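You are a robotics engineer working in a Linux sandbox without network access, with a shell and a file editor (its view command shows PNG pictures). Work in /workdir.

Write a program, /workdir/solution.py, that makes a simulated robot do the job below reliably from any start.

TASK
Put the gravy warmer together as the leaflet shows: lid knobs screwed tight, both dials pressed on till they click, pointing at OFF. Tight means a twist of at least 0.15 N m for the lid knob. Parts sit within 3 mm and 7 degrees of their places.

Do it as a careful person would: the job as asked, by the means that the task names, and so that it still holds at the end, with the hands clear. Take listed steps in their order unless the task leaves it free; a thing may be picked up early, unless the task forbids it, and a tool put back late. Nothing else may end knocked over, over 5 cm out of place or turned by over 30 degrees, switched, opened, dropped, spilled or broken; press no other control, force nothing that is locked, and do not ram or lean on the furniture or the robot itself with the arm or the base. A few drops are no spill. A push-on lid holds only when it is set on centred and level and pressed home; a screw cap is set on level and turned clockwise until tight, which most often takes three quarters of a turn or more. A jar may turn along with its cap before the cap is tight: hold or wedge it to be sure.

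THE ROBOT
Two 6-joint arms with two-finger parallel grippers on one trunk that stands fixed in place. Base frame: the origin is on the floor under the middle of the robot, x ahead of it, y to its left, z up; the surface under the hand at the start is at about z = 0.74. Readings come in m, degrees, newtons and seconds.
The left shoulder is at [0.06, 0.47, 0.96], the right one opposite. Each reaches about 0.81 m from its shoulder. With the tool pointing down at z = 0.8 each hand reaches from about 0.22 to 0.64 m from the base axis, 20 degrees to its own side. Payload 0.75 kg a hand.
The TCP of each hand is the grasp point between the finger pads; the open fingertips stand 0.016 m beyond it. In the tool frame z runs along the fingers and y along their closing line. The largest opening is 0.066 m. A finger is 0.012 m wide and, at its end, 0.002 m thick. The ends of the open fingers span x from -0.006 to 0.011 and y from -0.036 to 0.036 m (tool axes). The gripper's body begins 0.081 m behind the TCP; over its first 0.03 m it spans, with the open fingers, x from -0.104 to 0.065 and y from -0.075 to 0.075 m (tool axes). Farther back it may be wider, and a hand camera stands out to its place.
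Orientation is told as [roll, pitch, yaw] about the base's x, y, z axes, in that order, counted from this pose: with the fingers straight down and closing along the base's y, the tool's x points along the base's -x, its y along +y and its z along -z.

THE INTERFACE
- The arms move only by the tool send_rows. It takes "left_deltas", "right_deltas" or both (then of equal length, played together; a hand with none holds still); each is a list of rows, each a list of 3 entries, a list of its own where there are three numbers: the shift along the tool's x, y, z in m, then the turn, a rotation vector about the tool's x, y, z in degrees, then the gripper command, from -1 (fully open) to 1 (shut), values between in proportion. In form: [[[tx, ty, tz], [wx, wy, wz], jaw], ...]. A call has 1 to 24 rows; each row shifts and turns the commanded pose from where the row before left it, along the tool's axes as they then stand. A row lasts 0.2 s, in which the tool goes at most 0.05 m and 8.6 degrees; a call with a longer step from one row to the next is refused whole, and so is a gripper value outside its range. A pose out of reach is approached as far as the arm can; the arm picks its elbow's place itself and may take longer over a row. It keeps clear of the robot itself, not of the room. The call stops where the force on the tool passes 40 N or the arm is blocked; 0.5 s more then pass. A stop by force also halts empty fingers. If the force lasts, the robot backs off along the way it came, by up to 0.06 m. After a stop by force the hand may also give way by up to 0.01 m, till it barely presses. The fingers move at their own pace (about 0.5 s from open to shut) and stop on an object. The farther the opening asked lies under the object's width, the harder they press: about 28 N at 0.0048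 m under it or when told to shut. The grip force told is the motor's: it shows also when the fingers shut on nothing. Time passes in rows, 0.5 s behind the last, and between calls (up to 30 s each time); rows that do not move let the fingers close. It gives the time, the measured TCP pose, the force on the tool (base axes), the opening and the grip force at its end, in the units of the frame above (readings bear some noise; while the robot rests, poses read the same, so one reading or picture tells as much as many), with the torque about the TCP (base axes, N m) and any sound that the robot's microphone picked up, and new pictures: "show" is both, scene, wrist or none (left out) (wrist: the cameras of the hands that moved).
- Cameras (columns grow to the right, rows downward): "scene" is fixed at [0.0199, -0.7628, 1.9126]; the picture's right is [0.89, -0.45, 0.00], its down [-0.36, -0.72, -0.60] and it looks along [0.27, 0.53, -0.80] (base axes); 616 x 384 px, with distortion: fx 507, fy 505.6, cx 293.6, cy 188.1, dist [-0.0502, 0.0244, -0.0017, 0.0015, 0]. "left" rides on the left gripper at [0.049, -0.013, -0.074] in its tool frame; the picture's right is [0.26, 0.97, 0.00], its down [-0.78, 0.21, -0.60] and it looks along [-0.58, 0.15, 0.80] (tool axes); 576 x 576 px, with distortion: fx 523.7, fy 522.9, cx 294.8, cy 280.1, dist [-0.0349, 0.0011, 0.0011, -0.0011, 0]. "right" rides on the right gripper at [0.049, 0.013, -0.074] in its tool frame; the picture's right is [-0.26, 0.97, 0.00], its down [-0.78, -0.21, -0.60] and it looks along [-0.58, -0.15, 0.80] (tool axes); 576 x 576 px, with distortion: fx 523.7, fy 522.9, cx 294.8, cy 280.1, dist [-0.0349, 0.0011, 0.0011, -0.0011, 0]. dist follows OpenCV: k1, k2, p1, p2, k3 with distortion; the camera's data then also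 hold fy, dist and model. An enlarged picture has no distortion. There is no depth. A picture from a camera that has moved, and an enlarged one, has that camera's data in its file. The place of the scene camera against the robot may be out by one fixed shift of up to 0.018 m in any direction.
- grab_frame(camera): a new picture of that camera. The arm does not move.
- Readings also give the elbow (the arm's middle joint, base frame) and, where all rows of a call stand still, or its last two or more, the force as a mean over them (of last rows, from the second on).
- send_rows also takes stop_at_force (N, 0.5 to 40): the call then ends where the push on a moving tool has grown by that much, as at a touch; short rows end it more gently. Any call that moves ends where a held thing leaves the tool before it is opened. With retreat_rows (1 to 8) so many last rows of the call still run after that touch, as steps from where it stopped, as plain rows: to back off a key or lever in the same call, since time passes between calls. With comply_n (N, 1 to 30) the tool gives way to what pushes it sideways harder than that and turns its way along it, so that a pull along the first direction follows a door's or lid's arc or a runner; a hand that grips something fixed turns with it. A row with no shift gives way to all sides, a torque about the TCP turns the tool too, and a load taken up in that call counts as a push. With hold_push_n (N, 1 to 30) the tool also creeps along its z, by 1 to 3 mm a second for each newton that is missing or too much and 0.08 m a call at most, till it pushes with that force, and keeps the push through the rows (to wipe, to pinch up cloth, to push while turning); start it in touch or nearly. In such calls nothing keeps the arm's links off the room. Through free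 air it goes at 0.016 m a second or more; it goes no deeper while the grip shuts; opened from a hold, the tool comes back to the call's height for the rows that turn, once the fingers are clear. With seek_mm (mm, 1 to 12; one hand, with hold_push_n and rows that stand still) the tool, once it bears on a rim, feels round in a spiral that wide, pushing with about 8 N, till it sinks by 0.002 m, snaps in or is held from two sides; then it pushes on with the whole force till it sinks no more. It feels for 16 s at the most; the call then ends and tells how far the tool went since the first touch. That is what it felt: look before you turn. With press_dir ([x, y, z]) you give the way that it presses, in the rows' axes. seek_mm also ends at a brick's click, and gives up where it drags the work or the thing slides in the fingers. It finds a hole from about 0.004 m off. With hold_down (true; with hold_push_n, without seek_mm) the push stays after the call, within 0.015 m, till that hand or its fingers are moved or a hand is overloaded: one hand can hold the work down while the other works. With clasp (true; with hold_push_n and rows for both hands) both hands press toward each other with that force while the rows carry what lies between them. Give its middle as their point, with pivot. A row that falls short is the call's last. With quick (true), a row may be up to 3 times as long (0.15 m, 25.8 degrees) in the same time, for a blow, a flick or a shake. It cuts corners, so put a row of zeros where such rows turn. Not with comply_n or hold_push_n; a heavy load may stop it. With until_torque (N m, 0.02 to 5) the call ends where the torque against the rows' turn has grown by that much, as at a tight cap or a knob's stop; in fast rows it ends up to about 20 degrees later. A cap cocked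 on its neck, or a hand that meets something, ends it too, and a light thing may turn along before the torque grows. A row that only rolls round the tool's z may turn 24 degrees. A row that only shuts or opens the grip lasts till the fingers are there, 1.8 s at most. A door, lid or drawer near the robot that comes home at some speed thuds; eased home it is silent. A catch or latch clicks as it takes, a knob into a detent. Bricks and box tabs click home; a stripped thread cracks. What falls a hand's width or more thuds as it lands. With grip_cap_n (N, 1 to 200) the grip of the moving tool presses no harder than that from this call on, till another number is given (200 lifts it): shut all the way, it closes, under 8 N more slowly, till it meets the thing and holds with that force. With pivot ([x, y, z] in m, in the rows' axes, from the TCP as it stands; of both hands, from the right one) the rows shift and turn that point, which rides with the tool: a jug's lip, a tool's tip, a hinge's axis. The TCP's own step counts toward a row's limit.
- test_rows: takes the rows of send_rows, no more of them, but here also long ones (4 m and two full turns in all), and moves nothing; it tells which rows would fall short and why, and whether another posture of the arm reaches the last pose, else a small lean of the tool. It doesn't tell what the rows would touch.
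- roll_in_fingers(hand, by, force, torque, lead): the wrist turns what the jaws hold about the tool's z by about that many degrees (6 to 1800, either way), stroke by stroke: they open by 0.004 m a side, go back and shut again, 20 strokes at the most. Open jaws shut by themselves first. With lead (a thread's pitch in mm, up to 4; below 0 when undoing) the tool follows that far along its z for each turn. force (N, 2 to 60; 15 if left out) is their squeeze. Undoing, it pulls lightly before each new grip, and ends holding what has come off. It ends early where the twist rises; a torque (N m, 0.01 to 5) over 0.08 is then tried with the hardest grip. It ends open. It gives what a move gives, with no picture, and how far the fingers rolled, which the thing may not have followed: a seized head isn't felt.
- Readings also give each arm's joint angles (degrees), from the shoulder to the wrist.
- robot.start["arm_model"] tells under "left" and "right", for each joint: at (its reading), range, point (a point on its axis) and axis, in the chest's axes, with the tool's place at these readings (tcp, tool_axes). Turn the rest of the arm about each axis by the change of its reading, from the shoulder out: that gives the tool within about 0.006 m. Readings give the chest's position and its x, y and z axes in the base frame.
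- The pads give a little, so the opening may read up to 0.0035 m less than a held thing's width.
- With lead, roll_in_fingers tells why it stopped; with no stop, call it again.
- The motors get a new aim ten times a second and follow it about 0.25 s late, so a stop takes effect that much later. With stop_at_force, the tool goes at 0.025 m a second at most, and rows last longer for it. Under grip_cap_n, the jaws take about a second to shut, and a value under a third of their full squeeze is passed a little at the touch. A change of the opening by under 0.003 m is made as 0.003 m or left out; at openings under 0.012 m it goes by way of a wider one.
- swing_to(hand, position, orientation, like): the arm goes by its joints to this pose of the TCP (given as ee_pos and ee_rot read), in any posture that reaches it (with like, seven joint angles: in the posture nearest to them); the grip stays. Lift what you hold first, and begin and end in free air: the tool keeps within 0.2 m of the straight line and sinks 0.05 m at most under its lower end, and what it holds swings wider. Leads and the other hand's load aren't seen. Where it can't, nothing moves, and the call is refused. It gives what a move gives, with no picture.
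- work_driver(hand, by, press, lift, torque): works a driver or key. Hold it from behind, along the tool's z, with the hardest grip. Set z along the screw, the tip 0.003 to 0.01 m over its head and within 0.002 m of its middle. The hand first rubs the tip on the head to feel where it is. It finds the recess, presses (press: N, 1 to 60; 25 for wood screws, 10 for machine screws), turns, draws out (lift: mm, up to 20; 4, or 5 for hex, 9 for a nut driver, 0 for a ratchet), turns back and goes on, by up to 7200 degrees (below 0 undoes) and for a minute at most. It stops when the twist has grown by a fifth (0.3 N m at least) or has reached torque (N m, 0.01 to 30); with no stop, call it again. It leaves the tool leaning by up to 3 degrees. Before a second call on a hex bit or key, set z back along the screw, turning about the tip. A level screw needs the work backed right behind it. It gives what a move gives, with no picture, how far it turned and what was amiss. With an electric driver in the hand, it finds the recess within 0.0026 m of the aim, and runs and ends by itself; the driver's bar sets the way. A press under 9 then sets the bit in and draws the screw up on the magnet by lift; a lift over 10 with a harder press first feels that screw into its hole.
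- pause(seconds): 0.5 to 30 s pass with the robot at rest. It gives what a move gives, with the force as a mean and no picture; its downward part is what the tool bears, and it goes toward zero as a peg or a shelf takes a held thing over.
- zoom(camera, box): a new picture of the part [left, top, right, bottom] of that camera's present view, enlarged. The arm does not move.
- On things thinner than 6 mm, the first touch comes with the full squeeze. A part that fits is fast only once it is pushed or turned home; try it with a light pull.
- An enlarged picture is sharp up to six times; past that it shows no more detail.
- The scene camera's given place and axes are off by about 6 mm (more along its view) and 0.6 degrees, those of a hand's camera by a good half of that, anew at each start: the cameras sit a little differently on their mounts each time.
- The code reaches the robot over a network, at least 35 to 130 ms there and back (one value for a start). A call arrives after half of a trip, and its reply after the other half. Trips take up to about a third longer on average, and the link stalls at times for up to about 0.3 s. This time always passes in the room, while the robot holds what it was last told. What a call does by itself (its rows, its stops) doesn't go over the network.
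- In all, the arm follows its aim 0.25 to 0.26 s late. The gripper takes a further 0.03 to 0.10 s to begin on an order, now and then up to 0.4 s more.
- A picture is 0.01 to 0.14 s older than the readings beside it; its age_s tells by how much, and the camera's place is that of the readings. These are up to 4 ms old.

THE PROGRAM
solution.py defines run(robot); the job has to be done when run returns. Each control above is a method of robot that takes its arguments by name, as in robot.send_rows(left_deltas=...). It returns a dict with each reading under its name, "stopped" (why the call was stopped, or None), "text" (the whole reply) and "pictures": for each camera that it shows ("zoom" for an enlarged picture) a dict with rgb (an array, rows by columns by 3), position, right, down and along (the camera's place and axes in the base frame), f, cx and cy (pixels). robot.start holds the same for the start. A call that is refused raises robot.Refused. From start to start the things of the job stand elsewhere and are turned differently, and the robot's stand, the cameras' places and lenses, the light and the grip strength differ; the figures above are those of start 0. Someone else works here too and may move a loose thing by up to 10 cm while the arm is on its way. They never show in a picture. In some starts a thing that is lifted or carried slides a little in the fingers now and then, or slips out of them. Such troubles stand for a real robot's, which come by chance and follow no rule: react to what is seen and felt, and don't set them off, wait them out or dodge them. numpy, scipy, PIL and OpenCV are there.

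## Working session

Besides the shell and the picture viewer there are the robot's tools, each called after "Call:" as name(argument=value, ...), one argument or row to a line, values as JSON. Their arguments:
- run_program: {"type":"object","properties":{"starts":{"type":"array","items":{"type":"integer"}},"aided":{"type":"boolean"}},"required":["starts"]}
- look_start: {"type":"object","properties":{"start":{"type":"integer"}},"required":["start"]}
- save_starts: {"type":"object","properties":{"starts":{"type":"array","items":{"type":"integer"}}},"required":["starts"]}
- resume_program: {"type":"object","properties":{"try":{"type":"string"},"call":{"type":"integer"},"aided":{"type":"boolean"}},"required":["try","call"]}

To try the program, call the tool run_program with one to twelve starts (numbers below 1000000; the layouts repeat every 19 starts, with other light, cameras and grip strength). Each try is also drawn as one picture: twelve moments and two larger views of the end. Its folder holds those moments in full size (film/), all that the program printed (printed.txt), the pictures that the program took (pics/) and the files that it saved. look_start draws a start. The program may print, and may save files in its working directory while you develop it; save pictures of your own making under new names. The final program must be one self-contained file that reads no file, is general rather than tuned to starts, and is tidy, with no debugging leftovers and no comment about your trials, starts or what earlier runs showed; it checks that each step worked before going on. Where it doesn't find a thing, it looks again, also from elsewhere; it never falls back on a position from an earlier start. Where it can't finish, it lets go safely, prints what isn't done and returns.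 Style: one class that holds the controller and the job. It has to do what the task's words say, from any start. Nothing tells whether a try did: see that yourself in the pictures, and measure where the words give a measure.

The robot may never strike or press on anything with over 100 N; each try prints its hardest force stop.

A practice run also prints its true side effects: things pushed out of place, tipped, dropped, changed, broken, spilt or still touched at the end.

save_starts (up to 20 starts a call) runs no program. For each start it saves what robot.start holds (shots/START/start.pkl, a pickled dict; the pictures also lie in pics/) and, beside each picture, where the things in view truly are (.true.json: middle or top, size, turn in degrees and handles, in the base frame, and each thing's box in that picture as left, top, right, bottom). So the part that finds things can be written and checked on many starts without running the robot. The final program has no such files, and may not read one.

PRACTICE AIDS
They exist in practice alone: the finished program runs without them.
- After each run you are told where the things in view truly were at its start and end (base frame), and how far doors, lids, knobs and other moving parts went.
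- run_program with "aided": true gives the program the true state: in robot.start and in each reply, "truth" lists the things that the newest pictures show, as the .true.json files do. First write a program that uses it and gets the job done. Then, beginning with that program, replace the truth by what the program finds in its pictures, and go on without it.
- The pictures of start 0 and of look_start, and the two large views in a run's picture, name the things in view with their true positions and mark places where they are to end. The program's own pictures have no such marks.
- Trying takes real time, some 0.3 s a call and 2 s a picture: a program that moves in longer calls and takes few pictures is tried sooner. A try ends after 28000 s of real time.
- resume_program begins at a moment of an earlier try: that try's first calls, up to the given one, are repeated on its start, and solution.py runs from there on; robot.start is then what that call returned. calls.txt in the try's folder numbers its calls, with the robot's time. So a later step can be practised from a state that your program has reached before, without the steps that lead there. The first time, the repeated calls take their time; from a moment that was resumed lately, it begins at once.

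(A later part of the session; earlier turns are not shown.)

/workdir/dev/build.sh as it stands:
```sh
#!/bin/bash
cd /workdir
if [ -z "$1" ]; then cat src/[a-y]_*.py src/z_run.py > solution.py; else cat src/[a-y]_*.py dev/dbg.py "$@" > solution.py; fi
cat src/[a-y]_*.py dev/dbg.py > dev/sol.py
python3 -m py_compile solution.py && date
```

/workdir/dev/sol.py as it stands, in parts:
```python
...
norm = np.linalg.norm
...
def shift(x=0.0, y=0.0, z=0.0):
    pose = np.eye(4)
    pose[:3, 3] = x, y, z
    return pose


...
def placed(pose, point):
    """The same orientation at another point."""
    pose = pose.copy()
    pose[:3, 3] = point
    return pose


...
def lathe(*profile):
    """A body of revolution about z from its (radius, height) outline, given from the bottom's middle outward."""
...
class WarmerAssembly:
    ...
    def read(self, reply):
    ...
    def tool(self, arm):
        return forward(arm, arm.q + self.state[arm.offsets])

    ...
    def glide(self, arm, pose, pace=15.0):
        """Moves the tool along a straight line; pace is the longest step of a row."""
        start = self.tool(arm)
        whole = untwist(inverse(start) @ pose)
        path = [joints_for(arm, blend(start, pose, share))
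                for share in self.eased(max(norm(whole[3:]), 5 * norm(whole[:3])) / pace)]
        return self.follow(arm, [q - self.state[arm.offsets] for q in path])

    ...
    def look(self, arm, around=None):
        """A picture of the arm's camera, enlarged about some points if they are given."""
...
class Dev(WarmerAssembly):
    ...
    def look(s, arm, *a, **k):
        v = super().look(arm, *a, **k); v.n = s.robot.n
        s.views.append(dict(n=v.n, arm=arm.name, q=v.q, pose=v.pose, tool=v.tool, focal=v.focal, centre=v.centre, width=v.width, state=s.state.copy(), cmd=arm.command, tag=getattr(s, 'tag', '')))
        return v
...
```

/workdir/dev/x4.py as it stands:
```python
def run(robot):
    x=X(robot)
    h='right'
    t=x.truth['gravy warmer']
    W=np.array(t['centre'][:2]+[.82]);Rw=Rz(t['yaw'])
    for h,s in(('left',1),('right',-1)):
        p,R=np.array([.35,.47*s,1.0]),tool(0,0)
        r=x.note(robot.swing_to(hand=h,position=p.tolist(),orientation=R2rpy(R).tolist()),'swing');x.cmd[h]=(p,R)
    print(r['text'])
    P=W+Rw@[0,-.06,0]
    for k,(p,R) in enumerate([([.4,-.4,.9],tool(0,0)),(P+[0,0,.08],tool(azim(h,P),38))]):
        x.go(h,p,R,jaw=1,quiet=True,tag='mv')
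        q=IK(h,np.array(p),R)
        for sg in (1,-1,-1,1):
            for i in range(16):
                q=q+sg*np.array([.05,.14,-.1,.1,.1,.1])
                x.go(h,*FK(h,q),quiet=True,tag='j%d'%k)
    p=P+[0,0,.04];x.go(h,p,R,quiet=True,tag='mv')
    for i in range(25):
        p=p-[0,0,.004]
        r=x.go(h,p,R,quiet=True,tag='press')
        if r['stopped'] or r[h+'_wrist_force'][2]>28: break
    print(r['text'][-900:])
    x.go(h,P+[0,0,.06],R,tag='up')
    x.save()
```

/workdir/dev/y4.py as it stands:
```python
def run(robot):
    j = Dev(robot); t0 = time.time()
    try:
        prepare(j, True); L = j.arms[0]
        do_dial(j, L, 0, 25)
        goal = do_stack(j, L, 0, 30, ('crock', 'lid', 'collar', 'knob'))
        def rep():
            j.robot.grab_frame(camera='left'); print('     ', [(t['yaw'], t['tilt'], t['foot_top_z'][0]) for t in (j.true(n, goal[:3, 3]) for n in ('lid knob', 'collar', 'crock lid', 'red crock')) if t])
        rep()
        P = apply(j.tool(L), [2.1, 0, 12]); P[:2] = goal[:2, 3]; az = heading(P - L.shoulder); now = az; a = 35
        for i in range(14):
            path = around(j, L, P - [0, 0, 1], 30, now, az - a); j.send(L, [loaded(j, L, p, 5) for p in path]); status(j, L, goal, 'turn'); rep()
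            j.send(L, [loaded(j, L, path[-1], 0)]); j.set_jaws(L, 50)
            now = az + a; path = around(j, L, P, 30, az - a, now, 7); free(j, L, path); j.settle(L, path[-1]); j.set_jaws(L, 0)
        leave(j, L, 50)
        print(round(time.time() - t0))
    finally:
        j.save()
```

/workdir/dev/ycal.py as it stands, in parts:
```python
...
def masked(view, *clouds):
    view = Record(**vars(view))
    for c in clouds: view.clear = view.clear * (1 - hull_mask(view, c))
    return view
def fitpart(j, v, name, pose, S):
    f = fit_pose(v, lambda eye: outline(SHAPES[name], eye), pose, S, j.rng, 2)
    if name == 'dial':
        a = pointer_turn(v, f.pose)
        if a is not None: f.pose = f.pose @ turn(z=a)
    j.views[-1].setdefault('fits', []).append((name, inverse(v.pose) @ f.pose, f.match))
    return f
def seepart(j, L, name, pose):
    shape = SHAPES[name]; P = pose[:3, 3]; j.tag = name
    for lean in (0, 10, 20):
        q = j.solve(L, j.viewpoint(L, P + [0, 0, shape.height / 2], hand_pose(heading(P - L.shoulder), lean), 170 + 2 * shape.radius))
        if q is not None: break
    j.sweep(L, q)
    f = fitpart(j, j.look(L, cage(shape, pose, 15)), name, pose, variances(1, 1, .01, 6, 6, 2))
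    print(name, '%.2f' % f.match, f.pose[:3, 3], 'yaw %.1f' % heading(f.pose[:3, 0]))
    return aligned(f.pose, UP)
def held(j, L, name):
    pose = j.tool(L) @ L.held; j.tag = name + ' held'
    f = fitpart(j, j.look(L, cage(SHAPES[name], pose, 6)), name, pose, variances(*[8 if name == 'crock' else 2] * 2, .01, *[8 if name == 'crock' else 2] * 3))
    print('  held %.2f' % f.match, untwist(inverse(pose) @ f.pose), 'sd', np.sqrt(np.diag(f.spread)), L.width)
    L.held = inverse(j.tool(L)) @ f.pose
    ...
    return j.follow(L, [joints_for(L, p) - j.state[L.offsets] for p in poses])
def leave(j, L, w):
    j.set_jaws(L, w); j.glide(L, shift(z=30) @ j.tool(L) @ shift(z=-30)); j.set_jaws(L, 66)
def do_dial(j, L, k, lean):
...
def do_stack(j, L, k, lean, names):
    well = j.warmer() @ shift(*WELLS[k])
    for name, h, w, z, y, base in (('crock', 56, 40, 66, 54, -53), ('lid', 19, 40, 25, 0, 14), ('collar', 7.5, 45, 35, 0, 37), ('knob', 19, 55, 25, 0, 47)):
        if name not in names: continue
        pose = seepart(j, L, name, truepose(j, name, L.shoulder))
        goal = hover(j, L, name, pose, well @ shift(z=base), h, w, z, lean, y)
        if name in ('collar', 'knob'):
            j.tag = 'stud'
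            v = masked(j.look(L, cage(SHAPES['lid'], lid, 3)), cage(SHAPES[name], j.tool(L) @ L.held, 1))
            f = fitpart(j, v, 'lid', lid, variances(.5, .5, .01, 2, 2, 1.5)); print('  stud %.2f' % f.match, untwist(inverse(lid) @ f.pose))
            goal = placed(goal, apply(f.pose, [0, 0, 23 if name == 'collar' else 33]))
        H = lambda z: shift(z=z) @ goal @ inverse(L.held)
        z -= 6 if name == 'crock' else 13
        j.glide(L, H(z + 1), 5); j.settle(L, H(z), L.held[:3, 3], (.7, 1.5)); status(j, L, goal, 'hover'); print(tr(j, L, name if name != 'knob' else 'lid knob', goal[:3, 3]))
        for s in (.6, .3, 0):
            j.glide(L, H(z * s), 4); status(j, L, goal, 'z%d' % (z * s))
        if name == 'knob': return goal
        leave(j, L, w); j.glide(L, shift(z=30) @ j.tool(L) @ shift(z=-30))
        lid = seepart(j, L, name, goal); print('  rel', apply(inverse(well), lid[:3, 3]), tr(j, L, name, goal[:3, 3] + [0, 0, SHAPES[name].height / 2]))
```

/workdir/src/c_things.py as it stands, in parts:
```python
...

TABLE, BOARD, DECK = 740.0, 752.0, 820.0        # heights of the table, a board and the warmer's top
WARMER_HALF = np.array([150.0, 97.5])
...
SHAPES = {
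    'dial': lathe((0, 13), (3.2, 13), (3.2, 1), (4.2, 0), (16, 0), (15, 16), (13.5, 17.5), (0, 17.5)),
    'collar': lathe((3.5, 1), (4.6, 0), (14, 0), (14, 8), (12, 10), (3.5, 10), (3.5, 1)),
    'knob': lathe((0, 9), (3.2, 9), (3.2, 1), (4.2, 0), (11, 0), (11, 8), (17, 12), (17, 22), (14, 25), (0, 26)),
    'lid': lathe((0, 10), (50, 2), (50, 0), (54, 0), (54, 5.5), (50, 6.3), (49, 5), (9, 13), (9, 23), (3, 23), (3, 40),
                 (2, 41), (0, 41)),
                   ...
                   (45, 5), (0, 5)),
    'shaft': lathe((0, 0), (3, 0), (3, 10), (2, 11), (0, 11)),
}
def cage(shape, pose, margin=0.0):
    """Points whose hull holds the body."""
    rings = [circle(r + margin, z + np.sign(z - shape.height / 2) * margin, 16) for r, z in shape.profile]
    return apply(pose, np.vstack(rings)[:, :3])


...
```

Call:
run_program(
  starts=[5,30],
  aided=true,
)

```text
start 5: the program ran to its end; ended at 534 s after 341 calls; force stops 0; side effects: none; picture: runs/012_start5/film.png
truly, at the start (base frame, m): gravy warmer middle [0.495, 0.035, 0.786], turned -93.0 degrees; red crock middle [0.596, 0.3, 0.79], turned -89.0 degrees; crock lid middle [0.443, 0.297, 0.772], turned -89.0 degrees; knob collar middle [0.608, 0.398, 0.757], turned 27.0 degrees; cream crock middle [0.577, -0.217, 0.79], turned -91.0 degrees; crock lid middle [0.378, -0.257, 0.772], turned 25.0 degrees; knob collar middle [0.467, -0.162, 0.757], turned -96.0 degrees; lid knob middle [0.55, 0.411, 0.765], turned 45.0 degrees; heat dial middle [0.408, 0.419, 0.761], turned -41.0 degrees; lid knob middle [0.569, -0.433, 0.753], turned 12.0 degrees; heat dial middle [0.392, -0.373, 0.756], turned 60.0 degrees; right crock board middle [0.502, -0.254, 0.746],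 turned -91.0 degrees; left crock board middle [0.521, 0.337, 0.746], turned -89.0 degrees
truly, at the end (base frame, m): gravy warmer middle [0.495, 0.035, 0.786], turned -93.0 degrees; red crock middle [0.522, 0.107, 0.808], turned -109.0 degrees; crock lid middle [0.522, 0.107, 0.858], turned -63.0 degrees; knob collar middle [0.522, 0.106, 0.865], turned -9.0 degrees; cream crock middle [0.577, -0.217, 0.79], turned -91.0 degrees; crock lid middle [0.378, -0.257, 0.772], turned 25.0 degrees; lid knob middle [0.473, 0.343, 0.767], turned -89.0 degrees; heat dial middle [0.428, 0.113, 0.831], turned -93.0 degrees; lid knob middle [0.569, -0.433, 0.753], turned 12.0 degrees; heat dial middle [0.392, -0.373, 0.756], turned 60.0 degrees; left crock board middle [0.521, 0.337, 0.746], turned -89.0 degrees; warmer leaflet middle [0.833, 0.046, 0.873], turned -99.0 degrees; blue napkin middle [0.546, -0.59, 0.759], its own corners [[0.582, -0.485, 0.741], [0.636, -0.597, 0.741], [0.457, -0.671, 0.742], [0.53, -0.6, 0.784]], 24% lying open; right crock board middle [0.502, -0.254, 0.746], turned -91.0 degrees
02, -0.22, 0.18] w 32.3
      [(-1.0, 2, 0.884), (-9.0, 0, 0.86), (-63.0, 0, 0.838), (-109.0, 0, 0.77)]
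    turn [  1.26   0.17 -35.62  -1.25   6.15  -4.99] F [-12.4   6.1  -0.6] T [0.03, -0.2, 0.11] w 0.0
      [(-89.0, 60, 0.74), (-9.0, 0, 0.86), (-63.0, 0, 0.838), (-109.0, 0, 0.77)]
    turn [  1.58   0.03 -35.62  -1.53   6.22  -5.21] F [-12.6   6.9  -0.6] T [-0.01, -0.24, 0.1] w 0.0
      [(-89.0, 60, 0.74), (-9.0, 0, 0.86), (-63.0, 0, 0.838), (-109.0, 0, 0.77)]
    turn [  1.5   -0.3  -35.78  -0.63   6.31  -5.54] F [-13.2   6.8  -0.2] T [-0.01, -0.24, 0.12] w 0.0
      [(-89.0, 60, 0.74), (-9.0, 0, 0.86), (-63.0, 0, 0.838), (-109.0, 0, 0.77)]
    turn [  1.58  -0.12 -35.56  -0.22   5.77  -5.38] F [-13.1   7.3  -0.4] T [0.03, -0.21, 0.14] w 0.0
      [(-89.0, 60, 0.74), (-9.0, 0, 0.86), (-63.0, 0, 0.838), (-109.0, 0, 0.77)]
    turn [  1.42  -0.08 -35.52  -1.08   5.84  -5.6 ] F [-13.8   8.   -1.3] T [-0.04, -0.17, 0.09] w 0.0
      [(-89.0, 60, 0.74), (-9.0, 0, 0.86), (-63.0, 0, 0.838), (-109.0, 0, 0.77)]
    turn [  1.92   0.04 -35.45  -0.38   7.6   -7.1 ] F [-12.9   6.6  -1.7] T [0.02, -0.23, 0.11] w 0.0
      [(-89.0, 60, 0.74), (-9.0, 0, 0.86), (-63.0, 0, 0.838), (-109.0, 0, 0.77)]
    turn [  1.47  -0.06 -35.54  -1.55   7.01  -7.2 ] F [-14.2   7.5  -1. ] T [-0.05, -0.2, 0.14] w 0.0
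      [(-89.0, 60, 0.74), (-9.0, 0, 0.86), (-63.0, 0, 0.838), (-109.0, 0, 0.77)]
    turn [  1.68  -0.19 -35.51  -0.86   6.59  -7.13] F [-10.9   4.9   0.7] T [0.02, -0.25, 0.1] w 0.0
      [(-89.0, 60, 0.74), (-9.0, 0, 0.86), (-63.0, 0, 0.838), (-109.0, 0, 0.77)]
    turn [  1.74  -0.29 -35.41  -1.23   6.    -7.07] F [-13.9   7.   -1.4] T [-0.05, -0.26, 0.09] w 0.0
      [(-89.0, 60, 0.74), (-9.0, 0, 0.86), (-63.0, 0, 0.838), (-109.0, 0, 0.77)]
    turn [  1.63  -0.24 -35.48  -0.96   6.71  -8.05] F [-14.    6.3  -1.6] T [0.02, -0.26, 0.13] w 0.0
      [(-89.0, 60, 0.74), (-9.0, 0, 0.86), (-63.0, 0, 0.838), (-109.0, 0, 0.77)]
    turn [  1.8   -0.22 -35.45  -1.84   6.26  -7.67] F [-11.8   7.3  -1.5] T [0.02, -0.23, 0.1] w 0.0
      [(-89.0, 60, 0.74), (-9.0, 0, 0.86), (-63.0, 0, 0.838), (-109.0, 0, 0.77)]
    turn [  1.37  -0.29 -35.61  -0.83   5.79  -8.47] F [-13.1   6.1  -1.2] T [0.03, -0.26, 0.13] w 0.0
      [(-89.0, 60, 0.74), (-9.0, 0, 0.86), (-63.0, 0, 0.838), (-109.0, 0, 0.77)]
    turn [  1.59  -0.38 -35.66  -1.17   6.29  -8.22] F [-11.9   6.7  -1.4] T [0.03, -0.18, 0.04] w 0.0
      [(-89.0, 60, 0.74), (-9.0, 0, 0.86), (-63.0, 0, 0.838), (-109.0, 0, 0.77)]
402

start 30: the program crashed; ended at 154 s after 90 calls; force stops 0; side effects: none; picture: runs/012_start30/film.png
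truly, at the start (base frame, m): gravy warmer middle [0.555, 0.023, 0.786], turned -91.0 degrees; red crock middle [0.594, 0.293, 0.79], turned -92.0 degrees; crock lid middle [0.425, 0.312, 0.772], turned 102.0 degrees; knob collar middle [0.617, 0.418, 0.757], turned 73.0 degrees; cream crock middle [0.602, -0.215, 0.79], turned 10.0 degrees; crock lid middle [0.396, -0.238, 0.772], turned -94.0 degrees; knob collar middle [0.575, -0.464, 0.745], turned -139.0 degrees; lid knob middle [0.537, 0.398, 0.765], turned 0.0 degrees; heat dial middle [0.46, 0.407, 0.761], turned 75.0 degrees; lid knob middle [0.518, -0.417, 0.753], turned 85.0 degrees; heat dial middle [0.41, -0.354, 0.761], turned 41.0 degrees; right crock board middle [0.53, -0.285, 0.746], turned -90.0 degrees; left crock board middle [0.52, 0.334, 0.746], turned -92.0 degrees
truly, at the end (base frame, m): gravy warmer middle [0.555, 0.023, 0.786], turned -91.0 degrees; red crock middle [0.594, 0.293, 0.79], turned -92.0 degrees; crock lid middle [0.463, 0.287, 0.772], turned 101.0 degrees; knob collar middle [0.617, 0.418, 0.757], turned 73.0 degrees; cream crock middle [0.602, -0.215, 0.79], turned 10.0 degrees; crock lid middle [0.396, -0.238, 0.772], turned -94.0 degrees; knob collar middle [0.575, -0.464, 0.745], turned -139.0 degrees; lid knob middle [0.537, 0.398, 0.765], turned 0.0 degrees; heat dial middle [0.486, 0.099, 0.831], turned -91.0 degrees; lid knob middle [0.518, -0.417, 0.753], turned 85.0 degrees; heat dial middle [0.41, -0.354, 0.761], turned 41.0 degrees; left crock board middle [0.52, 0.334, 0.746], turned -92.0 degrees; warmer leaflet middle [0.832, 0.039, 0.873], turned -82.0 degrees; blue napkin middle [0.546, -0.59, 0.759], its own corners [[0.582, -0.485, 0.741], [0.636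, -0.597, 0.741], [0.457, -0.671, 0.742], [0.53, -0.6, 0.784]], 24% lying open; right crock board middle [0.53, -0.285, 0.746], turned -90.0 degrees
0.05 0.04] 30.0
    z3 [-0.25  0.31  0.    0.15  0.43  4.02] F [-3.3  2.8  3.7] T [0.07, 0.12, 0.03] w 30.0
([0.486, 0.099, 0.833], 62.0, 0, [0.824, 0.841], {})
arc 70 0
  stroke -77 [-0.08  0.05  0.28  0.56 -0.32 -2.11] [ 0.4 -1.9 -0.2]
([0.486, 0.099, 0.833], -15.0, 0, [0.824, 0.841], {})
  stroke -77 [-0.25 -0.35 -0.1  -0.33 -0.69 -4.25] [ 1.  -1.7 -4.7]
([0.486, 0.099, 0.833], -91.0, 0, [0.824, 0.841], {})
    touch [-0.16 -0.33 -0.13  1.    0.15  0.02] F [ 3.1 -2.1  4.1] T [0.1, 0.21, 0.03] w 7.6
    hp10 [-0.31 -0.65 -0.16  1.52 -0.08 -3.73] F [ 5.9 -4.9 13.7] T [-0.11, -0.04, -0.02] w 7.6
   #86 heard snap
    hp20 [-0.76 -1.16 -0.17  1.49 -0.17 -4.51] F [ 5.6 -5.5 22.5] T [0.33, 0.49, 0.05] w 7.6
    hp28 [-0.96 -1.39 -0.07  1.68 -0.34 -4.52] F [-0.4  0.  30.1] T [0.44, 0.63, 0.01] w 7.6
time: 151.5
left_ee_pos: [0.4954, 0.0969, 0.8568]
left_ee_rot: [3.0, -0.1, -41.5]
left_wrist_force: [-0.4, 0.0, 30.1]
left_mean force: [0.72, -1.37, 30.25]
left_torque: [0.44, 0.63, 0.01]
left_width: 0.0076
left_gripper_force: 0.1
left_joint angles: [41.6, 53.0, 0.0, 44.0, -3.0, 82.9, 0.5]
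left_elbow: [0.2659, 0.2871, 1.093]
right_ee_pos: [0.3302, -0.4726, 1.0531]
right_ee_rot: [-4.3, -1.5, 2.1]
right_wrist_force: [8.8, 0.4, 3.2]
right_mean force: [9.09, 1.3, 2.71]
right_torque: [-0.07, -0.24, 0.01]
right_width: 0.066
right_gripper_force: 0.0
right_joint angles: [2.6, -17.8, 0.0, 110.0, -4.4, 86.4, 0.7]
right_elbow: [0.0249, -0.472, 1.264]
left joints allow a turn about the tool's z of: [170.0, -170.0]
chest position: [-0.0007, -0.0, 0.96]
chest axes: [[1.0, 0.0, 0.0008], [0.0, 1.0, -0.0002], [-0.0008, 0.0002, 1.0]]
([0.486, 0.099, 0.831], -91.0, 0, [0.823, 0.84], {})
Traceback (most recent call last):
  File "solution.py", line 881, in run
    do_dial(j, L, 0, 25)
    ~~~~~~~^^^^^^^^^^^^^
  File "solution.py", line 857, in do_dial
    j.set_jaws(L, 66); print(tr(j, L, 'dial', goal[:3, 3])); j.glide(L, H(80) @ shift(z=-50))
                                                             ~~~~~~~^^^^^^^^^^^^^^^^^^^^^^^^^
  File "solution.py", line 563, in glide
    return self.follow(arm, [q - self.state[arm.offsets] for q in path])
                             ~~^~~~~~~~~~~~~~~~~~~~~~~~~
TypeError: unsupported operand type(s) for -: 'NoneType' and 'float'
```

```bash
cd /workdir; head -68 runs/012_start5/printed.txt | sed 's/ sd \[.*\]//' | tail -63; grep -n "" runs/012_start5/calls.txt | sed -n '195,215p' | cut -c1-100
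```

```text
  held 0.86 [ 0.01  0.05 -0.   -0.01  0.01 -0.02] 29.2
    z3 [ 0.03  0.12 -0.04 -0.64  0.3   2.71] F [1.9 0.  3.4] T [0.09, 0.18, 0.02] w 29.2
([0.428, 0.112, 0.833], -41.0, 0, [0.824, 0.841], {})
arc 70 0
  stroke -56 [ 0.15 -0.12 -0.16 -0.9   0.03  0.23] [ 4.4 -4.1  9. ]
([0.428, 0.112, 0.833], -93.0, 0, [0.824, 0.841], {})
    touch [ 0.03  0.18  0.12  0.37 -0.77 -1.96] F [ 2.6 -2.5  5. ] T [0.12, 0.23, -0.03] w 8.2
    F5 [ 0.05  0.19  0.13  0.37 -0.67 -2.05] F [ 1.7 -0.8  4.3] T [0.06, 0.03, 0.03] w 8.2
    F10 [ 0.12  0.25  0.15 -0.04  0.   -4.18] F [-1.9  0.7 12.4] T [-0.01, -0.32, -0.02] w 8.2
    F15 [ 0.09  0.23  0.14 -0.12 -0.01 -4.31] F [ 0.6 -1.8 17. ] T [0.02, -0.25, -0.05] w 8.2
   #73 heard snap
    F20 [ 0.07  0.2   0.15 -0.04  0.08 -5.37] F [ 9.8 -7.9 24.6] T [0.3, 0.24, -0.02] w 8.2
    F25 [ 0.03  0.16  0.16 -0.06  0.18 -5.43] F [ 4.  -3.6 26.8] T [-0.02, -0.2, -0.05] w 8.2
    F30 [-0.05  0.07  0.16  0.11  0.1  -5.49] F [ 13.  -11.8  35. ] T [0.47, 0.14, -0.07] w 8.2
([0.428, 0.113, 0.831], -93.0, 0, [0.823, 0.84], {})
crock 0.64 [600.9  302.05 748.42] yaw -89.0
  held 0.53 [ 2.46  3.21 -0.   -4.48  2.58 -3.49] 10.4
  held 0.55 [  3.98  12.54   0.   -15.87   3.83  -9.3 ] 9.799999999999999
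  held 0.62 [ 0.    1.51  0.   -2.28 -0.93 -0.81] 9.799999999999999
    hover [-0.19 -0.26 -0.04 -0.8  -0.9  59.42] F [-5.8  2.  -5.4] T [0.16, -0.32, 0.1] w 9.8
([0.521, 0.108, 0.869], -112.0, 1, [0.829, 0.908], {})
    z36 [-0.08  0.02 -0.31 -1.47 -1.16 34.38] F [3.6 0.4 0.6] T [0.25, 0.06, -0.13] w 9.8
    z18 [-0.02  0.41  0.04 -2.72  0.43 15.82] F [ 1.7 -0.4  0.9] T [0.23, 0.07, -0.23] w 9.8
    z0 [ 0.06 -0.01 -0.14 -0.46 -0.17  0.6 ] F [ 2.3 -1.5  2.3] T [0.27, 0.1, -0.2] w 9.8
crock 0.62 [525.43 109.51 766.69] yaw -109.4
  rel [ -0.31  -1.26 -53.89] ([0.521, 0.109, 0.808], -109.0, 0, [0.77, 0.847], {})
lid 0.54 [447.64 296.89 751.5 ] yaw -89.0
  held 0.57 [ 0.04  0.1   0.   -2.73 -1.78 -1.28] 17.0
  held 0.48 [ 0.06  0.03  0.    0.07 -0.   -0.11] 17.0
    hover [-0.56 -0.05  0.06  0.34 -1.15 10.32] F [-5.9  4.5  0.6] T [-0.22, -0.11, 0.11] w 17.0
([0.522, 0.107, 0.867], -62.0, 1, [0.846, 0.889], {})
    z7 [-0.29 -0.11 -0.03  0.28 -1.09  7.51] F [-0.4  0.6  5.3] T [0.02, 0.24, 0.01] w 17.0
    z3 [-0.19 -0.44  0.07  1.23 -0.62  5.79] F [ 0.3 -1.1  6.3] T [0.09, 0.18, -0.08] w 17.0
    z0 [ 0.04 -0.71  0.02  1.78 -0.16  5.21] F [-1.7  2.1  8.5] T [0.05, 0.06, 0.01] w 17.0
lid 0.55 [527.17 107.77 835.89] yaw -62.4
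  rel [ 1.34  0.56 15.31] ([0.523, 0.107, 0.858], -63.0, 0, [0.838, 0.879], {})
collar 0.92 [612.55 399.53 749.02] yaw 27.0
  held 0.92 [ 0.16  0.03  0.   -0.36  0.53  0.4 ] 26.9
  held 0.95 [-0.06  0.03  0.    0.08 -0.05 -0.13] 26.599999999999998
  stud 0.63 [ 0.15 -0.02  0.   -1.13  0.18  1.38]
    hover [-0.76  0.16  0.61  0.23 -0.37 23.81] F [-5.   5.4  0.6] T [-0.05, -0.22, -0.01] w 26.6
([0.522, 0.106, 0.89], -8.0, 1, [0.885, 0.896], {})
    z13 [-0.24  0.4   0.28 -0.85 -0.18 11.76] F [ 3.4 -0.7  4.4] T [0.14, 0.27, -0.01] w 26.6
    z6 [-0.16  0.32  0.07 -1.41 -0.19  5.47] F [ 1.4 -0.7  4.6] T [0.15, 0.16, -0.02] w 26.6
    z0 [-0.19  0.32 -0.08 -1.63 -0.34 -1.41] F [ 2.5 -2.1  3.6] T [0.21, 0.2, 0.0] w 26.6
collar 0.89 [526.58 107.3  857.21] yaw -3.4
  rel [ 1.84 -0.   36.63] ([0.522, 0.106, 0.865], -9.0, 0, [0.86, 0.87], {})
knob 0.89 [554.57 413.18 748.37] yaw 45.0
  held 0.93 [ 0.16 -0.07  0.   -0.17  1.11  1.4 ] 32.300000000000004
  held 0.85 [-0.    0.02 -0.    0.01 -0.03 -0.05] 32.300000000000004
  stud 0.26 [ 0.48  0.06 -0.   -6.89  1.91 -3.38]
    hover [-0.22  0.6   0.04 -0.85 -0.36 12.35] F [ 6.6 -4.6  0.1] T [-0.04, 0.09, 0.04] w 32.3
([0.515, 0.107, 0.914], 34.0, 1, [0.901, 0.927], {})
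    z7 [ 0.21  0.19 -0.11 -1.04 -0.02  6.26] F [ 3.3 -0.4  5.4] T [0.08, 0.22, -0.01] w 32.3
    z3 [ 0.42  0.26 -0.09 -1.1   0.55  1.01] F [ 1.5 -1.6  3.8] T [0.17, 0.18, -0.05] w 32.3
    z0 [-0.42  0.18  0.   -1.08 -0.45  4.17] F [14.  -9.9 -1. ] T [0.09, 0.27, 0.04] w 32.3
      [(34.0, 1, 0.893), (-9.0, 0, 0.86), (-63.0, 0, 0.838), (-109.0, 0, 0.77)]
    turn [  1.66   0.11 -35.53  -1.95   6.65  -4.88] F [-13.4   7.4  -1.2] T [-0.02, -0.22, 0.18] w 32.3
      [(-1.0, 2, 0.884), (-9.0, 0, 0.86), (-63.0, 0, 0.838), (-109.0, 0, 0.77)]
    turn [  1.26   0.17 -35.62  -1.25   6.15  -4.99] F [-12.4   6.1  -0.6] T [0.03, -0.2, 0.11] w 0.0
      [(-89.0, 60, 0.74), (-9.0, 0, 0.86), (-63.0, 0, 0.838), (-109.0, 0, 0.77)]
    turn [  1.58   0.03 -35.62  -1.53   6.22  -5.21] F [-12.6   6.9  -0.6] T [-0.01, -0.24, 0.1] w 0.0
      [(-89.0, 60, 0.74), (-9.0, 0, 0.86), (-63.0, 0, 0.838), (-109.0, 0, 0.77)]
195:195 295.4 s send_rows
196:196 296.2 s send_rows
197:197 297.2 s send_rows
198:198 298.0 s send_rows
199:199 298.8 s send_rows
200:200 299.6 s send_rows
201:201 299.8 s grab_frame
202:202 301.0 s send_rows
203:203 302.2 s send_rows
204:204 303.5 s send_rows
205:205 303.6 s grab_frame
206:206 307.0 s send_rows
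207:207 307.2 s grab_frame
208:208 308.0 s send_rows
209:209 309.2 s send_rows
210:210 313.0 s send_rows
211:211 314.0 s send_rows
212:212 314.8 s send_rows
213:213 315.7 s send_rows
214:214 316.9 s send_rows
215:215 322.4 s send_rows
```

```bash
cd /workdir
python3 - <<'E'
s=open('src/c_things.py').read()
s=s.replace("752.0, 820.0","752.0, 822.0")
s=s.replace("    'shaft':","    'stud': lathe((0, 0), (14, 0), (14, 8), (12, 10), (3.4, 10), (3, 10), (3, 17), (2, 18), (0, 18)),\n    'shaft':")
open('src/c_things.py','w').write(s)
s=open('dev/ycal.py').read()
s=s.replace("""            f = fitpart(j, v, 'lid', lid,""","""            f = fitpart(j, v, under, lid,""")
s=s.replace("""            v = masked(j.look(L, cage(SHAPES['lid'], lid, 3))""","""            under = 'lid' if name == 'collar' else 'stud'
            v = masked(j.look(L, cage(SHAPES[under], lid, 6))""")
s=s.replace("23 if name == 'collar' else 33","23 if name == 'collar' else 16")
s=s.replace("54, -53), ('lid', 19, 40, 25, 0, 14), ('collar', 7.5, 45, 35, 0, 37), ('knob', 19, 55, 25, 0, 47))","54, -52), ('lid', 19, 40, 25, 0, 16), ('collar', 7.5, 45, 35, 0, 38), ('knob', 19, 55, 20, 0, 54))")
s=s.replace("leave(j, L, w); j.glide(L, shift(z=30) @ j.tool(L) @ shift(z=-30))","leave(j, L, w)")
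s=s.replace("'sd', np.sqrt(np.diag(f.spread)), ","")
s=s.replace("""    f = fitpart(j, j.look(L, cage(shape, pose, 15)), name""","""    if P[2] < 760:
        j.robot.grab_frame(camera=L.name); C = np.array(min([t for t in j.robot.truth if t['name'].endswith(name)], key=lambda t: norm(np.array(t['centre']) * 1000 - P))['centre']) * 1000
        if norm(C[:2] - P[:2]) > 5: return seepart(j, L, name, placed(pose, np.r_[C[:2], P[2]]))
    f = fitpart(j, j.look(L, cage(shape, pose, 15)), name""")
open('dev/ycal.py','w').write(s)
s=open('dev/y4.py').read()
s=s.replace("        do_dial(j, L, 0, 25)\n","").replace("range(14)","range(16)").replace("        print(round(time","        print('.\\n' * 900)\n        print(round(time")
s=s.replace("print('.\\n' * 900)","print(' ' * 2500)")
open('dev/y4.py','w').write(s)
E
dev/build.sh dev/ycal.py dev/y4.py
```

```text
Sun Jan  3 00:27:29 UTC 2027
```

Call:
run_program(
  starts=[5,30],
  aided=true,
)

```text
start 5: the program ran to its end; ended at 483 s after 310 calls; force stops 0; side effects: none; picture: runs/013_start5/film.png
truly, at the start (base frame, m): gravy warmer middle [0.495, 0.035, 0.786], turned -93.0 degrees; red crock middle [0.596, 0.3, 0.79], turned -89.0 degrees; crock lid middle [0.443, 0.297, 0.772], turned -89.0 degrees; knob collar middle [0.608, 0.398, 0.757], turned 27.0 degrees; cream crock middle [0.577, -0.217, 0.79], turned -91.0 degrees; crock lid middle [0.378, -0.257, 0.772], turned 25.0 degrees; knob collar middle [0.467, -0.162, 0.757], turned -96.0 degrees; lid knob middle [0.55, 0.411, 0.765], turned 45.0 degrees; heat dial middle [0.408, 0.419, 0.761], turned -41.0 degrees; lid knob middle [0.569, -0.433, 0.753], turned 12.0 degrees; heat dial middle [0.392, -0.373, 0.756],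 turned 60.0 degrees; right crock board middle [0.502, -0.254, 0.746], turned -91.0 degrees; left crock board middle [0.521, 0.337, 0.746], turned -89.0 degrees
truly, at the end (base frame, m): gravy warmer middle [0.495, 0.035, 0.786], turned -93.0 degrees; red crock middle [0.523, 0.109, 0.808], turned -114.0 degrees; crock lid middle [0.522, 0.108, 0.858], turned -63.0 degrees; knob collar middle [0.522, 0.108, 0.865], turned 1.0 degrees; cream crock middle [0.577, -0.217, 0.79], turned -91.0 degrees; crock lid middle [0.378, -0.257, 0.772], turned 25.0 degrees; lid knob middle [0.522, 0.108, 0.884], turned 21.0 degrees; heat dial middle [0.408, 0.419, 0.761], turned -41.0 degrees; lid knob middle [0.569, -0.433, 0.753], turned 12.0 degrees; heat dial middle [0.392, -0.373, 0.756], turned 60.0 degrees; left crock board middle [0.521, 0.337, 0.746], turned -89.0 degrees; warmer leaflet middle [0.833, 0.046, 0.873], turned -99.0 degrees; blue napkin middle [0.546, -0.59, 0.759], its own corners [[0.582, -0.485, 0.741], [0.636, -0.597, 0.741], [0.457, -0.671, 0.742], [0.53, -0.6, 0.784]], 24% lying open; right crock board middle [0.502, -0.254, 0.746], turned -91.0 degrees
                                                                                                                                                                                                                                                                                                                                                                                                                                                                                                                                                                                                                                                                                                                                                                                                                                                                                                                                                                                                                                                                                                                                                                                                                                                      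                                                                                                                                                                                                                                                                                                                                                                                                                                                                                                                                                                                                                                                                                                                                                                                                                                                                                                                                                                                                                                                                                                                                                                                                                                                                                                                                         
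549

start 30: the program ran to its end; ended at 464 s after 303 calls; force stops 0; side effects: none; picture: runs/013_start30/film.png
truly, at the start (base frame, m): gravy warmer middle [0.555, 0.023, 0.786], turned -91.0 degrees; red crock middle [0.594, 0.293, 0.79], turned -92.0 degrees; crock lid middle [0.425, 0.312, 0.772], turned 102.0 degrees; knob collar middle [0.617, 0.418, 0.757], turned 73.0 degrees; cream crock middle [0.602, -0.215, 0.79], turned 10.0 degrees; crock lid middle [0.396, -0.238, 0.772], turned -94.0 degrees; knob collar middle [0.575, -0.464, 0.745], turned -139.0 degrees; lid knob middle [0.537, 0.398, 0.765], turned 0.0 degrees; heat dial middle [0.46, 0.407, 0.761], turned 75.0 degrees; lid knob middle [0.518, -0.417, 0.753], turned 85.0 degrees; heat dial middle [0.41, -0.354, 0.761], turned 41.0 degrees; right crock board middle [0.53, -0.285, 0.746], turned -90.0 degrees; left crock board middle [0.52, 0.334, 0.746], turned -92.0 degrees
truly, at the end (base frame, m): gravy warmer middle [0.555, 0.023, 0.786], turned -91.0 degrees; red crock middle [0.579, 0.097, 0.808], turned -114.0 degrees; crock lid middle [0.579, 0.096, 0.858], turned 109.0 degrees; knob collar middle [0.579, 0.095, 0.865], turned 47.0 degrees; cream crock middle [0.602, -0.215, 0.79], turned 10.0 degrees; crock lid middle [0.396, -0.238, 0.772], turned -94.0 degrees; knob collar middle [0.575, -0.464, 0.745], turned -139.0 degrees; lid knob middle [0.579, 0.096, 0.884], turned 141.0 degrees; heat dial middle [0.46, 0.407, 0.761], turned 75.0 degrees; lid knob middle [0.518, -0.417, 0.753], turned 85.0 degrees; heat dial middle [0.41, -0.354, 0.761], turned 41.0 degrees; warmer leaflet middle [0.832, 0.039, 0.873], turned -82.0 degrees; left crock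 board middle [0.52, 0.334, 0.746], turned -92.0 degrees; blue napkin middle [0.546, -0.59, 0.759], its own corners [[0.582, -0.485, 0.741], [0.636, -0.597, 0.741], [0.457, -0.671, 0.742], [0.53, -0.6, 0.784]], 24% lying open; right crock board middle [0.53, -0.285, 0.746], turned -90.0 degrees
                                                                                                                                                                                                                                                                                                                                                                                                                                                                                                                                                                                                                                                                                                                                                                                                                                                                                                                                                                                                                                                                                                                                                                                                                                                                                                                                                                                                                                                                                                                                                                                                                                                                                                                                                                                                                                                                                                                                                                                                                                                                                                                                                                                        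                                                                                                                                                                                                                                                                                                                                                                                                       
533
```

```bash
cd /workdir; for s in 5 30; do sed -n '/^knob/,$p' runs/013_start$s/printed.txt | cut -c1-150 | tr -s ' '; done
```

```text
knob 0.90 [554.27 413.19 750.47] yaw 45.0
 held 0.95 [ 0.13 -0.03 0. 0.23 1.45 0.69] 32.300000000000004
 held 0.80 [ 0.02 -0.07 0. 0.03 -0.03 -0.03] 32.300000000000004
 stud 0.76 [ 0.04 0.47 0. -0.32 -0.09 1.13]
 hover [-0.01 -0.16 -0.11 0.25 0.65 6.8 ] F [-2.3 3.1 -4.6] T [-0.17, -0.15, 0.02] w 32.3
([0.521, 0.11, 0.896], 34.0, 0, [0.883, 0.909], {})
 z4 [-0.32 0.1 0.18 -0.01 -1.54 5.26] F [-11.1 8.7 -1.7] T [-0.1, 0.01, 0.01] w 32.3
 z2 [ 0.03 0.01 -0.17 -0.54 0.15 0.87] F [ 2.7 -1.2 3.9] T [0.1, 0.25, 0.03] w 32.3
 z0 [-0.12 -0.05 -0.31 -0.55 -0.37 0.87] F [-8.3 5.3 3.4] T [0.24, 0.14, -0.01] w 32.3
 [(34.0, 0, 0.877), (-4.0, 0, 0.86), (-63.0, 0, 0.838), (-111.0, 0, 0.77)]
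 turn [ -0.11 0.18 -35.07 -1.18 1.71 -2.71] F [-8.7 3.3 0.6] T [0.01, -0.53, 0.1] w 32.3
 [(-1.0, 0, 0.874), (-5.0, 0, 0.86), (-63.0, 0, 0.838), (-111.0, 0, 0.77)]
 turn [ -0.39 0.24 -34.94 -1.46 -0.04 0.55] F [-10.1 3.6 2.3] T [-0.3, -0.3, 0.2] w 32.2
 [(-71.0, 0, 0.874), (-2.0, 0, 0.86), (-62.0, 0, 0.838), (-111.0, 0, 0.77)]
 turn [ -0.43 0.16 -34.77 -1.41 0.81 0.07] F [-10.5 5.2 3.1] T [-0.07, -0.23, 0.16] w 32.5
 [(-142.0, 0, 0.873), (-1.0, 0, 0.86), (-61.0, 0, 0.838), (-111.0, 0, 0.77)]
 turn [ -0.4 0.05 -34.86 -1.69 0.56 0.19] F [-11.4 4.4 3.6] T [-0.09, -0.15, 0.12] w 32.6
 [(148.0, 0, 0.873), (-2.0, 0, 0.86), (-59.0, 0, 0.838), (-111.0, 0, 0.77)]
 turn [ 0.05 0.15 -35.13 0.1 1.73 -0.57] F [-8.8 3.9 4.7] T [0.0, -0.32, 0.11] w 32.3
 [(78.0, 0, 0.873), (-2.0, 0, 0.86), (-59.0, 0, 0.838), (-112.0, 0, 0.77)]
 turn [ -0.41 0.12 -35.08 -0.78 1.83 -0.86] F [-10.6 5.1 2.8] T [0.07, -0.31, 0.17] w 32.2
 [(8.0, 0, 0.873), (-3.0, 0, 0.86), (-61.0, 0, 0.838), (-112.0, 0, 0.77)]
 turn [ -0.43 0.09 -34.87 -0.1 1.17 0.86] F [-11.3 5.2 4.6] T [-0.04, -0.34, 0.15] w 32.4
 [(-63.0, 0, 0.873), (-2.0, 0, 0.86), (-61.0, 0, 0.838), (-112.0, 0, 0.77)]
 turn [ -0.51 -0.02 -34.61 0.03 1.31 -0.19] F [-11.2 5.5 4. ] T [-0.1, -0.12, 0.14] w 32.4
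 [(-133.0, 0, 0.872), (-1.0, 0, 0.86), (-60.0, 0, 0.838), (-112.0, 0, 0.77)]
 turn [ -0.18 0.07 -35.11 0.21 0.68 1.17] F [-11.2 4.2 4. ] T [-0.04, -0.4, 0.15] w 32.2
 [(156.0, 0, 0.872), (-1.0, 0, 0.86), (-61.0, 0, 0.838), (-113.0, 0, 0.77)]
 turn [ -0.22 0.07 -35.23 -0.35 1.58 -1.64] F [-11. 4.9 2.8] T [-0.05, -0.46, 0.16] w 32.2
 [(85.0, 0, 0.872), (-2.0, 0, 0.86), (-62.0, 0, 0.838), (-113.0, 0, 0.77)]
 turn [ -0.16 0.03 -35.06 -0.48 1.16 0.1 ] F [-11.7 4.9 4.4] T [-0.01, -0.39, 0.11] w 32.4
 [(14.0, 0, 0.872), (-1.0, 0, 0.86), (-61.0, 0, 0.838), (-113.0, 0, 0.77)]
 turn [ -0.67 -0.1 -34.94 -0.61 0.03 2.08] F [-11.8 5.6 5.1] T [-0.1, -0.34, 0.14] w 32.4
 [(-56.0, 0, 0.872), (1.0, 0, 0.86), (-63.0, 0, 0.838), (-113.0, 0, 0.77)]
 turn [ -0.17 -0.06 -35.36 -0.34 0.78 -0.76] F [-11.7 4.5 4.1] T [-0.04, -0.38, 0.14] w 32.2
 [(-126.0, 0, 0.872), (0.0, 0, 0.86), (-63.0, 0, 0.838), (-113.0, 0, 0.77)]
 turn [ -0.24 -0.14 -35.03 0.36 0.57 -0.39] F [-11.2 4.6 3.3] T [-0.03, -0.43, 0.16] w 32.2
 [(162.0, 0, 0.871), (0.0, 0, 0.86), (-64.0, 0, 0.838), (-114.0, 0, 0.77)]
 turn [ -0.18 -0.08 -35.08 0.42 0.65 -0.45] F [-9.5 3.4 3. ] T [-0.02, -0.38, 0.15] w 32.4
 [(92.0, 0, 0.871), (1.0, 0, 0.86), (-63.0, 0, 0.838), (-113.0, 0, 0.77)]
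 turn [ -0.43 0.01 -34.74 0.28 0.8 -1.27] F [-11.4 6. 4.5] T [-0.03, -0.08, 0.13] w 32.4
 [(22.0, 0, 0.871), (2.0, 0, 0.86), (-62.0, 0, 0.838), (-113.0, 0, 0.77)]
 
549
knob 0.84 [545.93 395.3 750.24] yaw 0.0
 held 0.84 [ 0.35 0.07 -0. -0.36 0.73 1.68] 32.0
 held 0.73 [-0.95 0.26 -0. 0.06 -0.39 -1.37] 32.0
 stud 0.70 [ 0.21 -0.17 -0. 0.2 1.76 1.16]
 hover [-0.11 0.32 -0.08 -0.34 1.28 6.74] F [-8.2 6.6 -2.8] T [-0.16, -0.16, -0.01] w 32.0
([0.579, 0.098, 0.896], -9.0, 1, [0.883, 0.909], {})
 z4 [ 0.14 0.4 0.01 -0.39 1.79 0.9 ] F [ 1.7 -0.6 4.6] T [0.13, 0.24, 0.0] w 32.0
 z2 [-0.14 0. 0.07 -0.59 1.52 2.59] F [ 16.8 -12.6 -0.7] T [0.19, 0.13, -0.02] w 32.0
 z0 [-0.03 -0.14 0.1 2.04 0.6 0.88] F [-17.1 13.7 0.1] T [-0.16, -0.12, -0.02] w 32.0
 [(-9.0, 0, 0.878), (43.0, 0, 0.86), (112.0, 0, 0.838), (-112.0, 0, 0.77)]
 turn [ 0.39 0.27 -34.79 -2.55 1.38 -3.1 ] F [-15.4 8.5 2.5] T [-0.1, -0.29, 0.1] w 32.0
 [(-44.0, 0, 0.874), (40.0, 0, 0.86), (109.0, 0, 0.838), (-112.0, 0, 0.77)]
 turn [ 0.3 0.16 -35.26 -2.85 -1.72 -1.26] F [-17. 7.6 1.8] T [-0.06, -0.32, 0.1] w 32.2
 [(-116.0, 0, 0.874), (40.0, 0, 0.86), (108.0, 0, 0.838), (-111.0, 0, 0.77)]
 turn [ 0.1 0.13 -35. -2.35 -0.33 -0.63] F [-19.8 10.3 3.4] T [-0.06, -0.34, 0.1] w 32.4
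 [(174.0, 0, 0.873), (43.0, 0, 0.86), (109.0, 0, 0.838), (-112.0, 0, 0.77)]
 turn [ 0.19 0.05 -35. -2.37 -0.3 -0.33] F [-19.4 9.4 3.4] T [-0.05, -0.32, 0.11] w 32.2
 [(107.0, 0, 0.873), (44.0, 0, 0.86), (110.0, 0, 0.838), (-112.0, 0, 0.77)]
 turn [ 0.37 0.14 -35.03 -2.24 -0.79 0.73] F [-19.7 9.8 4.2] T [-0.04, -0.27, 0.1] w 32.0
 [(35.0, 0, 0.873), (43.0, 0, 0.86), (109.0, 0, 0.838), (-112.0, 0, 0.77)]
 turn [ 0.44 0.29 -34.74 -2.46 0.62 -0.18] F [-18.7 10.7 2.3] T [-0.02, -0.3, 0.11] w 32.2
 [(-36.0, 0, 0.873), (42.0, 0, 0.86), (110.0, 0, 0.838), (-113.0, 0, 0.77)]
 turn [ 0.02 0.17 -34.5 -1.37 1.24 1.66] F [-11.5 6.7 5.9] T [-0.1, 0.03, 0.07] w 32.0
 [(-106.0, 0, 0.873), (42.0, 0, 0.86), (110.0, 0, 0.838), (-114.0, 0, 0.77)]
 turn [ 0.58 0.03 -34.5 -2.07 1.11 0.09] F [-17.2 8.5 2.1] T [-0.12, -0.29, 0.12] w 31.8
 [(-175.0, 0, 0.872), (41.0, 0, 0.86), (109.0, 0, 0.838), (-114.0, 0, 0.77)]
 turn [ -0.01 -0.71 -34.74 -2.62 -3.09 7.29] F [-16.3 8.6 6.2] T [-0.08, -0.22, 0.09] w 0.0
 [(-169.0, 0, 0.873), (41.0, 0, 0.86), (108.0, 0, 0.838), (-114.0, 0, 0.77)]
 turn [ 0.52 0.02 -34.61 -1.98 0.96 0.78] F [-17.1 9.5 1.2] T [-0.09, -0.24, 0.08] w 32.2
 [(121.0, 0, 0.872), (43.0, 0, 0.86), (109.0, 0, 0.838), (-113.0, 0, 0.77)]
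 turn [ 0.38 0.37 -34.37 -1.85 1.48 0.61] F [-13.5 8.1 1.4] T [-0.05, -0.15, 0.07] w 32.0
 [(52.0, 0, 0.872), (44.0, 0, 0.86), (110.0, 0, 0.838), (-114.0, 0, 0.77)]
 turn [ 0.65 0.17 -34.6 -1.66 1.22 0.58] F [-18.7 10.5 2.5] T [-0.05, -0.3, 0.1] w 31.8
 [(-19.0, 0, 0.872), (45.0, 0, 0.86), (110.0, 0, 0.838), (-114.0, 0, 0.77)]
 turn [ 0.18 -0.46 -34.65 -3. -2.77 6.74] F [-13.1 6.6 5.1] T [-0.08, -0.23, 0.1] w 0.0
 [(-5.0, 0, 0.872), (44.0, 0, 0.86), (111.0, 0, 0.838), (-114.0, 0, 0.77)]
 turn [ 0.53 -0.06 -34.96 -1.9 2.05 0.43] F [-17.5 10.5 1.2] T [0.05, -0.43, 0.09] w 31.8
 [(-75.0, 0, 0.872), (44.0, 0, 0.86), (110.0, 0, 0.838), (-114.0, 0, 0.77)]
 turn [ 0.66 0.27 -34.38 -2.59 2.31 -0.81] F [-14.6 8.5 3.7] T [0.02, -0.2, 0.07] w 32.0
 [(-145.0, 0, 0.872), (46.0, 0, 0.86), (112.0, 0, 0.838), (-113.0, 0, 0.77)]
 turn [ 0.55 0.13 -34.93 -3.71 -0.11 1.99] F [-10.4 4.9 6.3] T [0.2, -0.11, 0.0] w 31.6
 [(142.0, 0, 0.871), (46.0, 0, 0.86), (110.0, 0, 0.838), (-114.0, 0, 0.77)]
 
533
```

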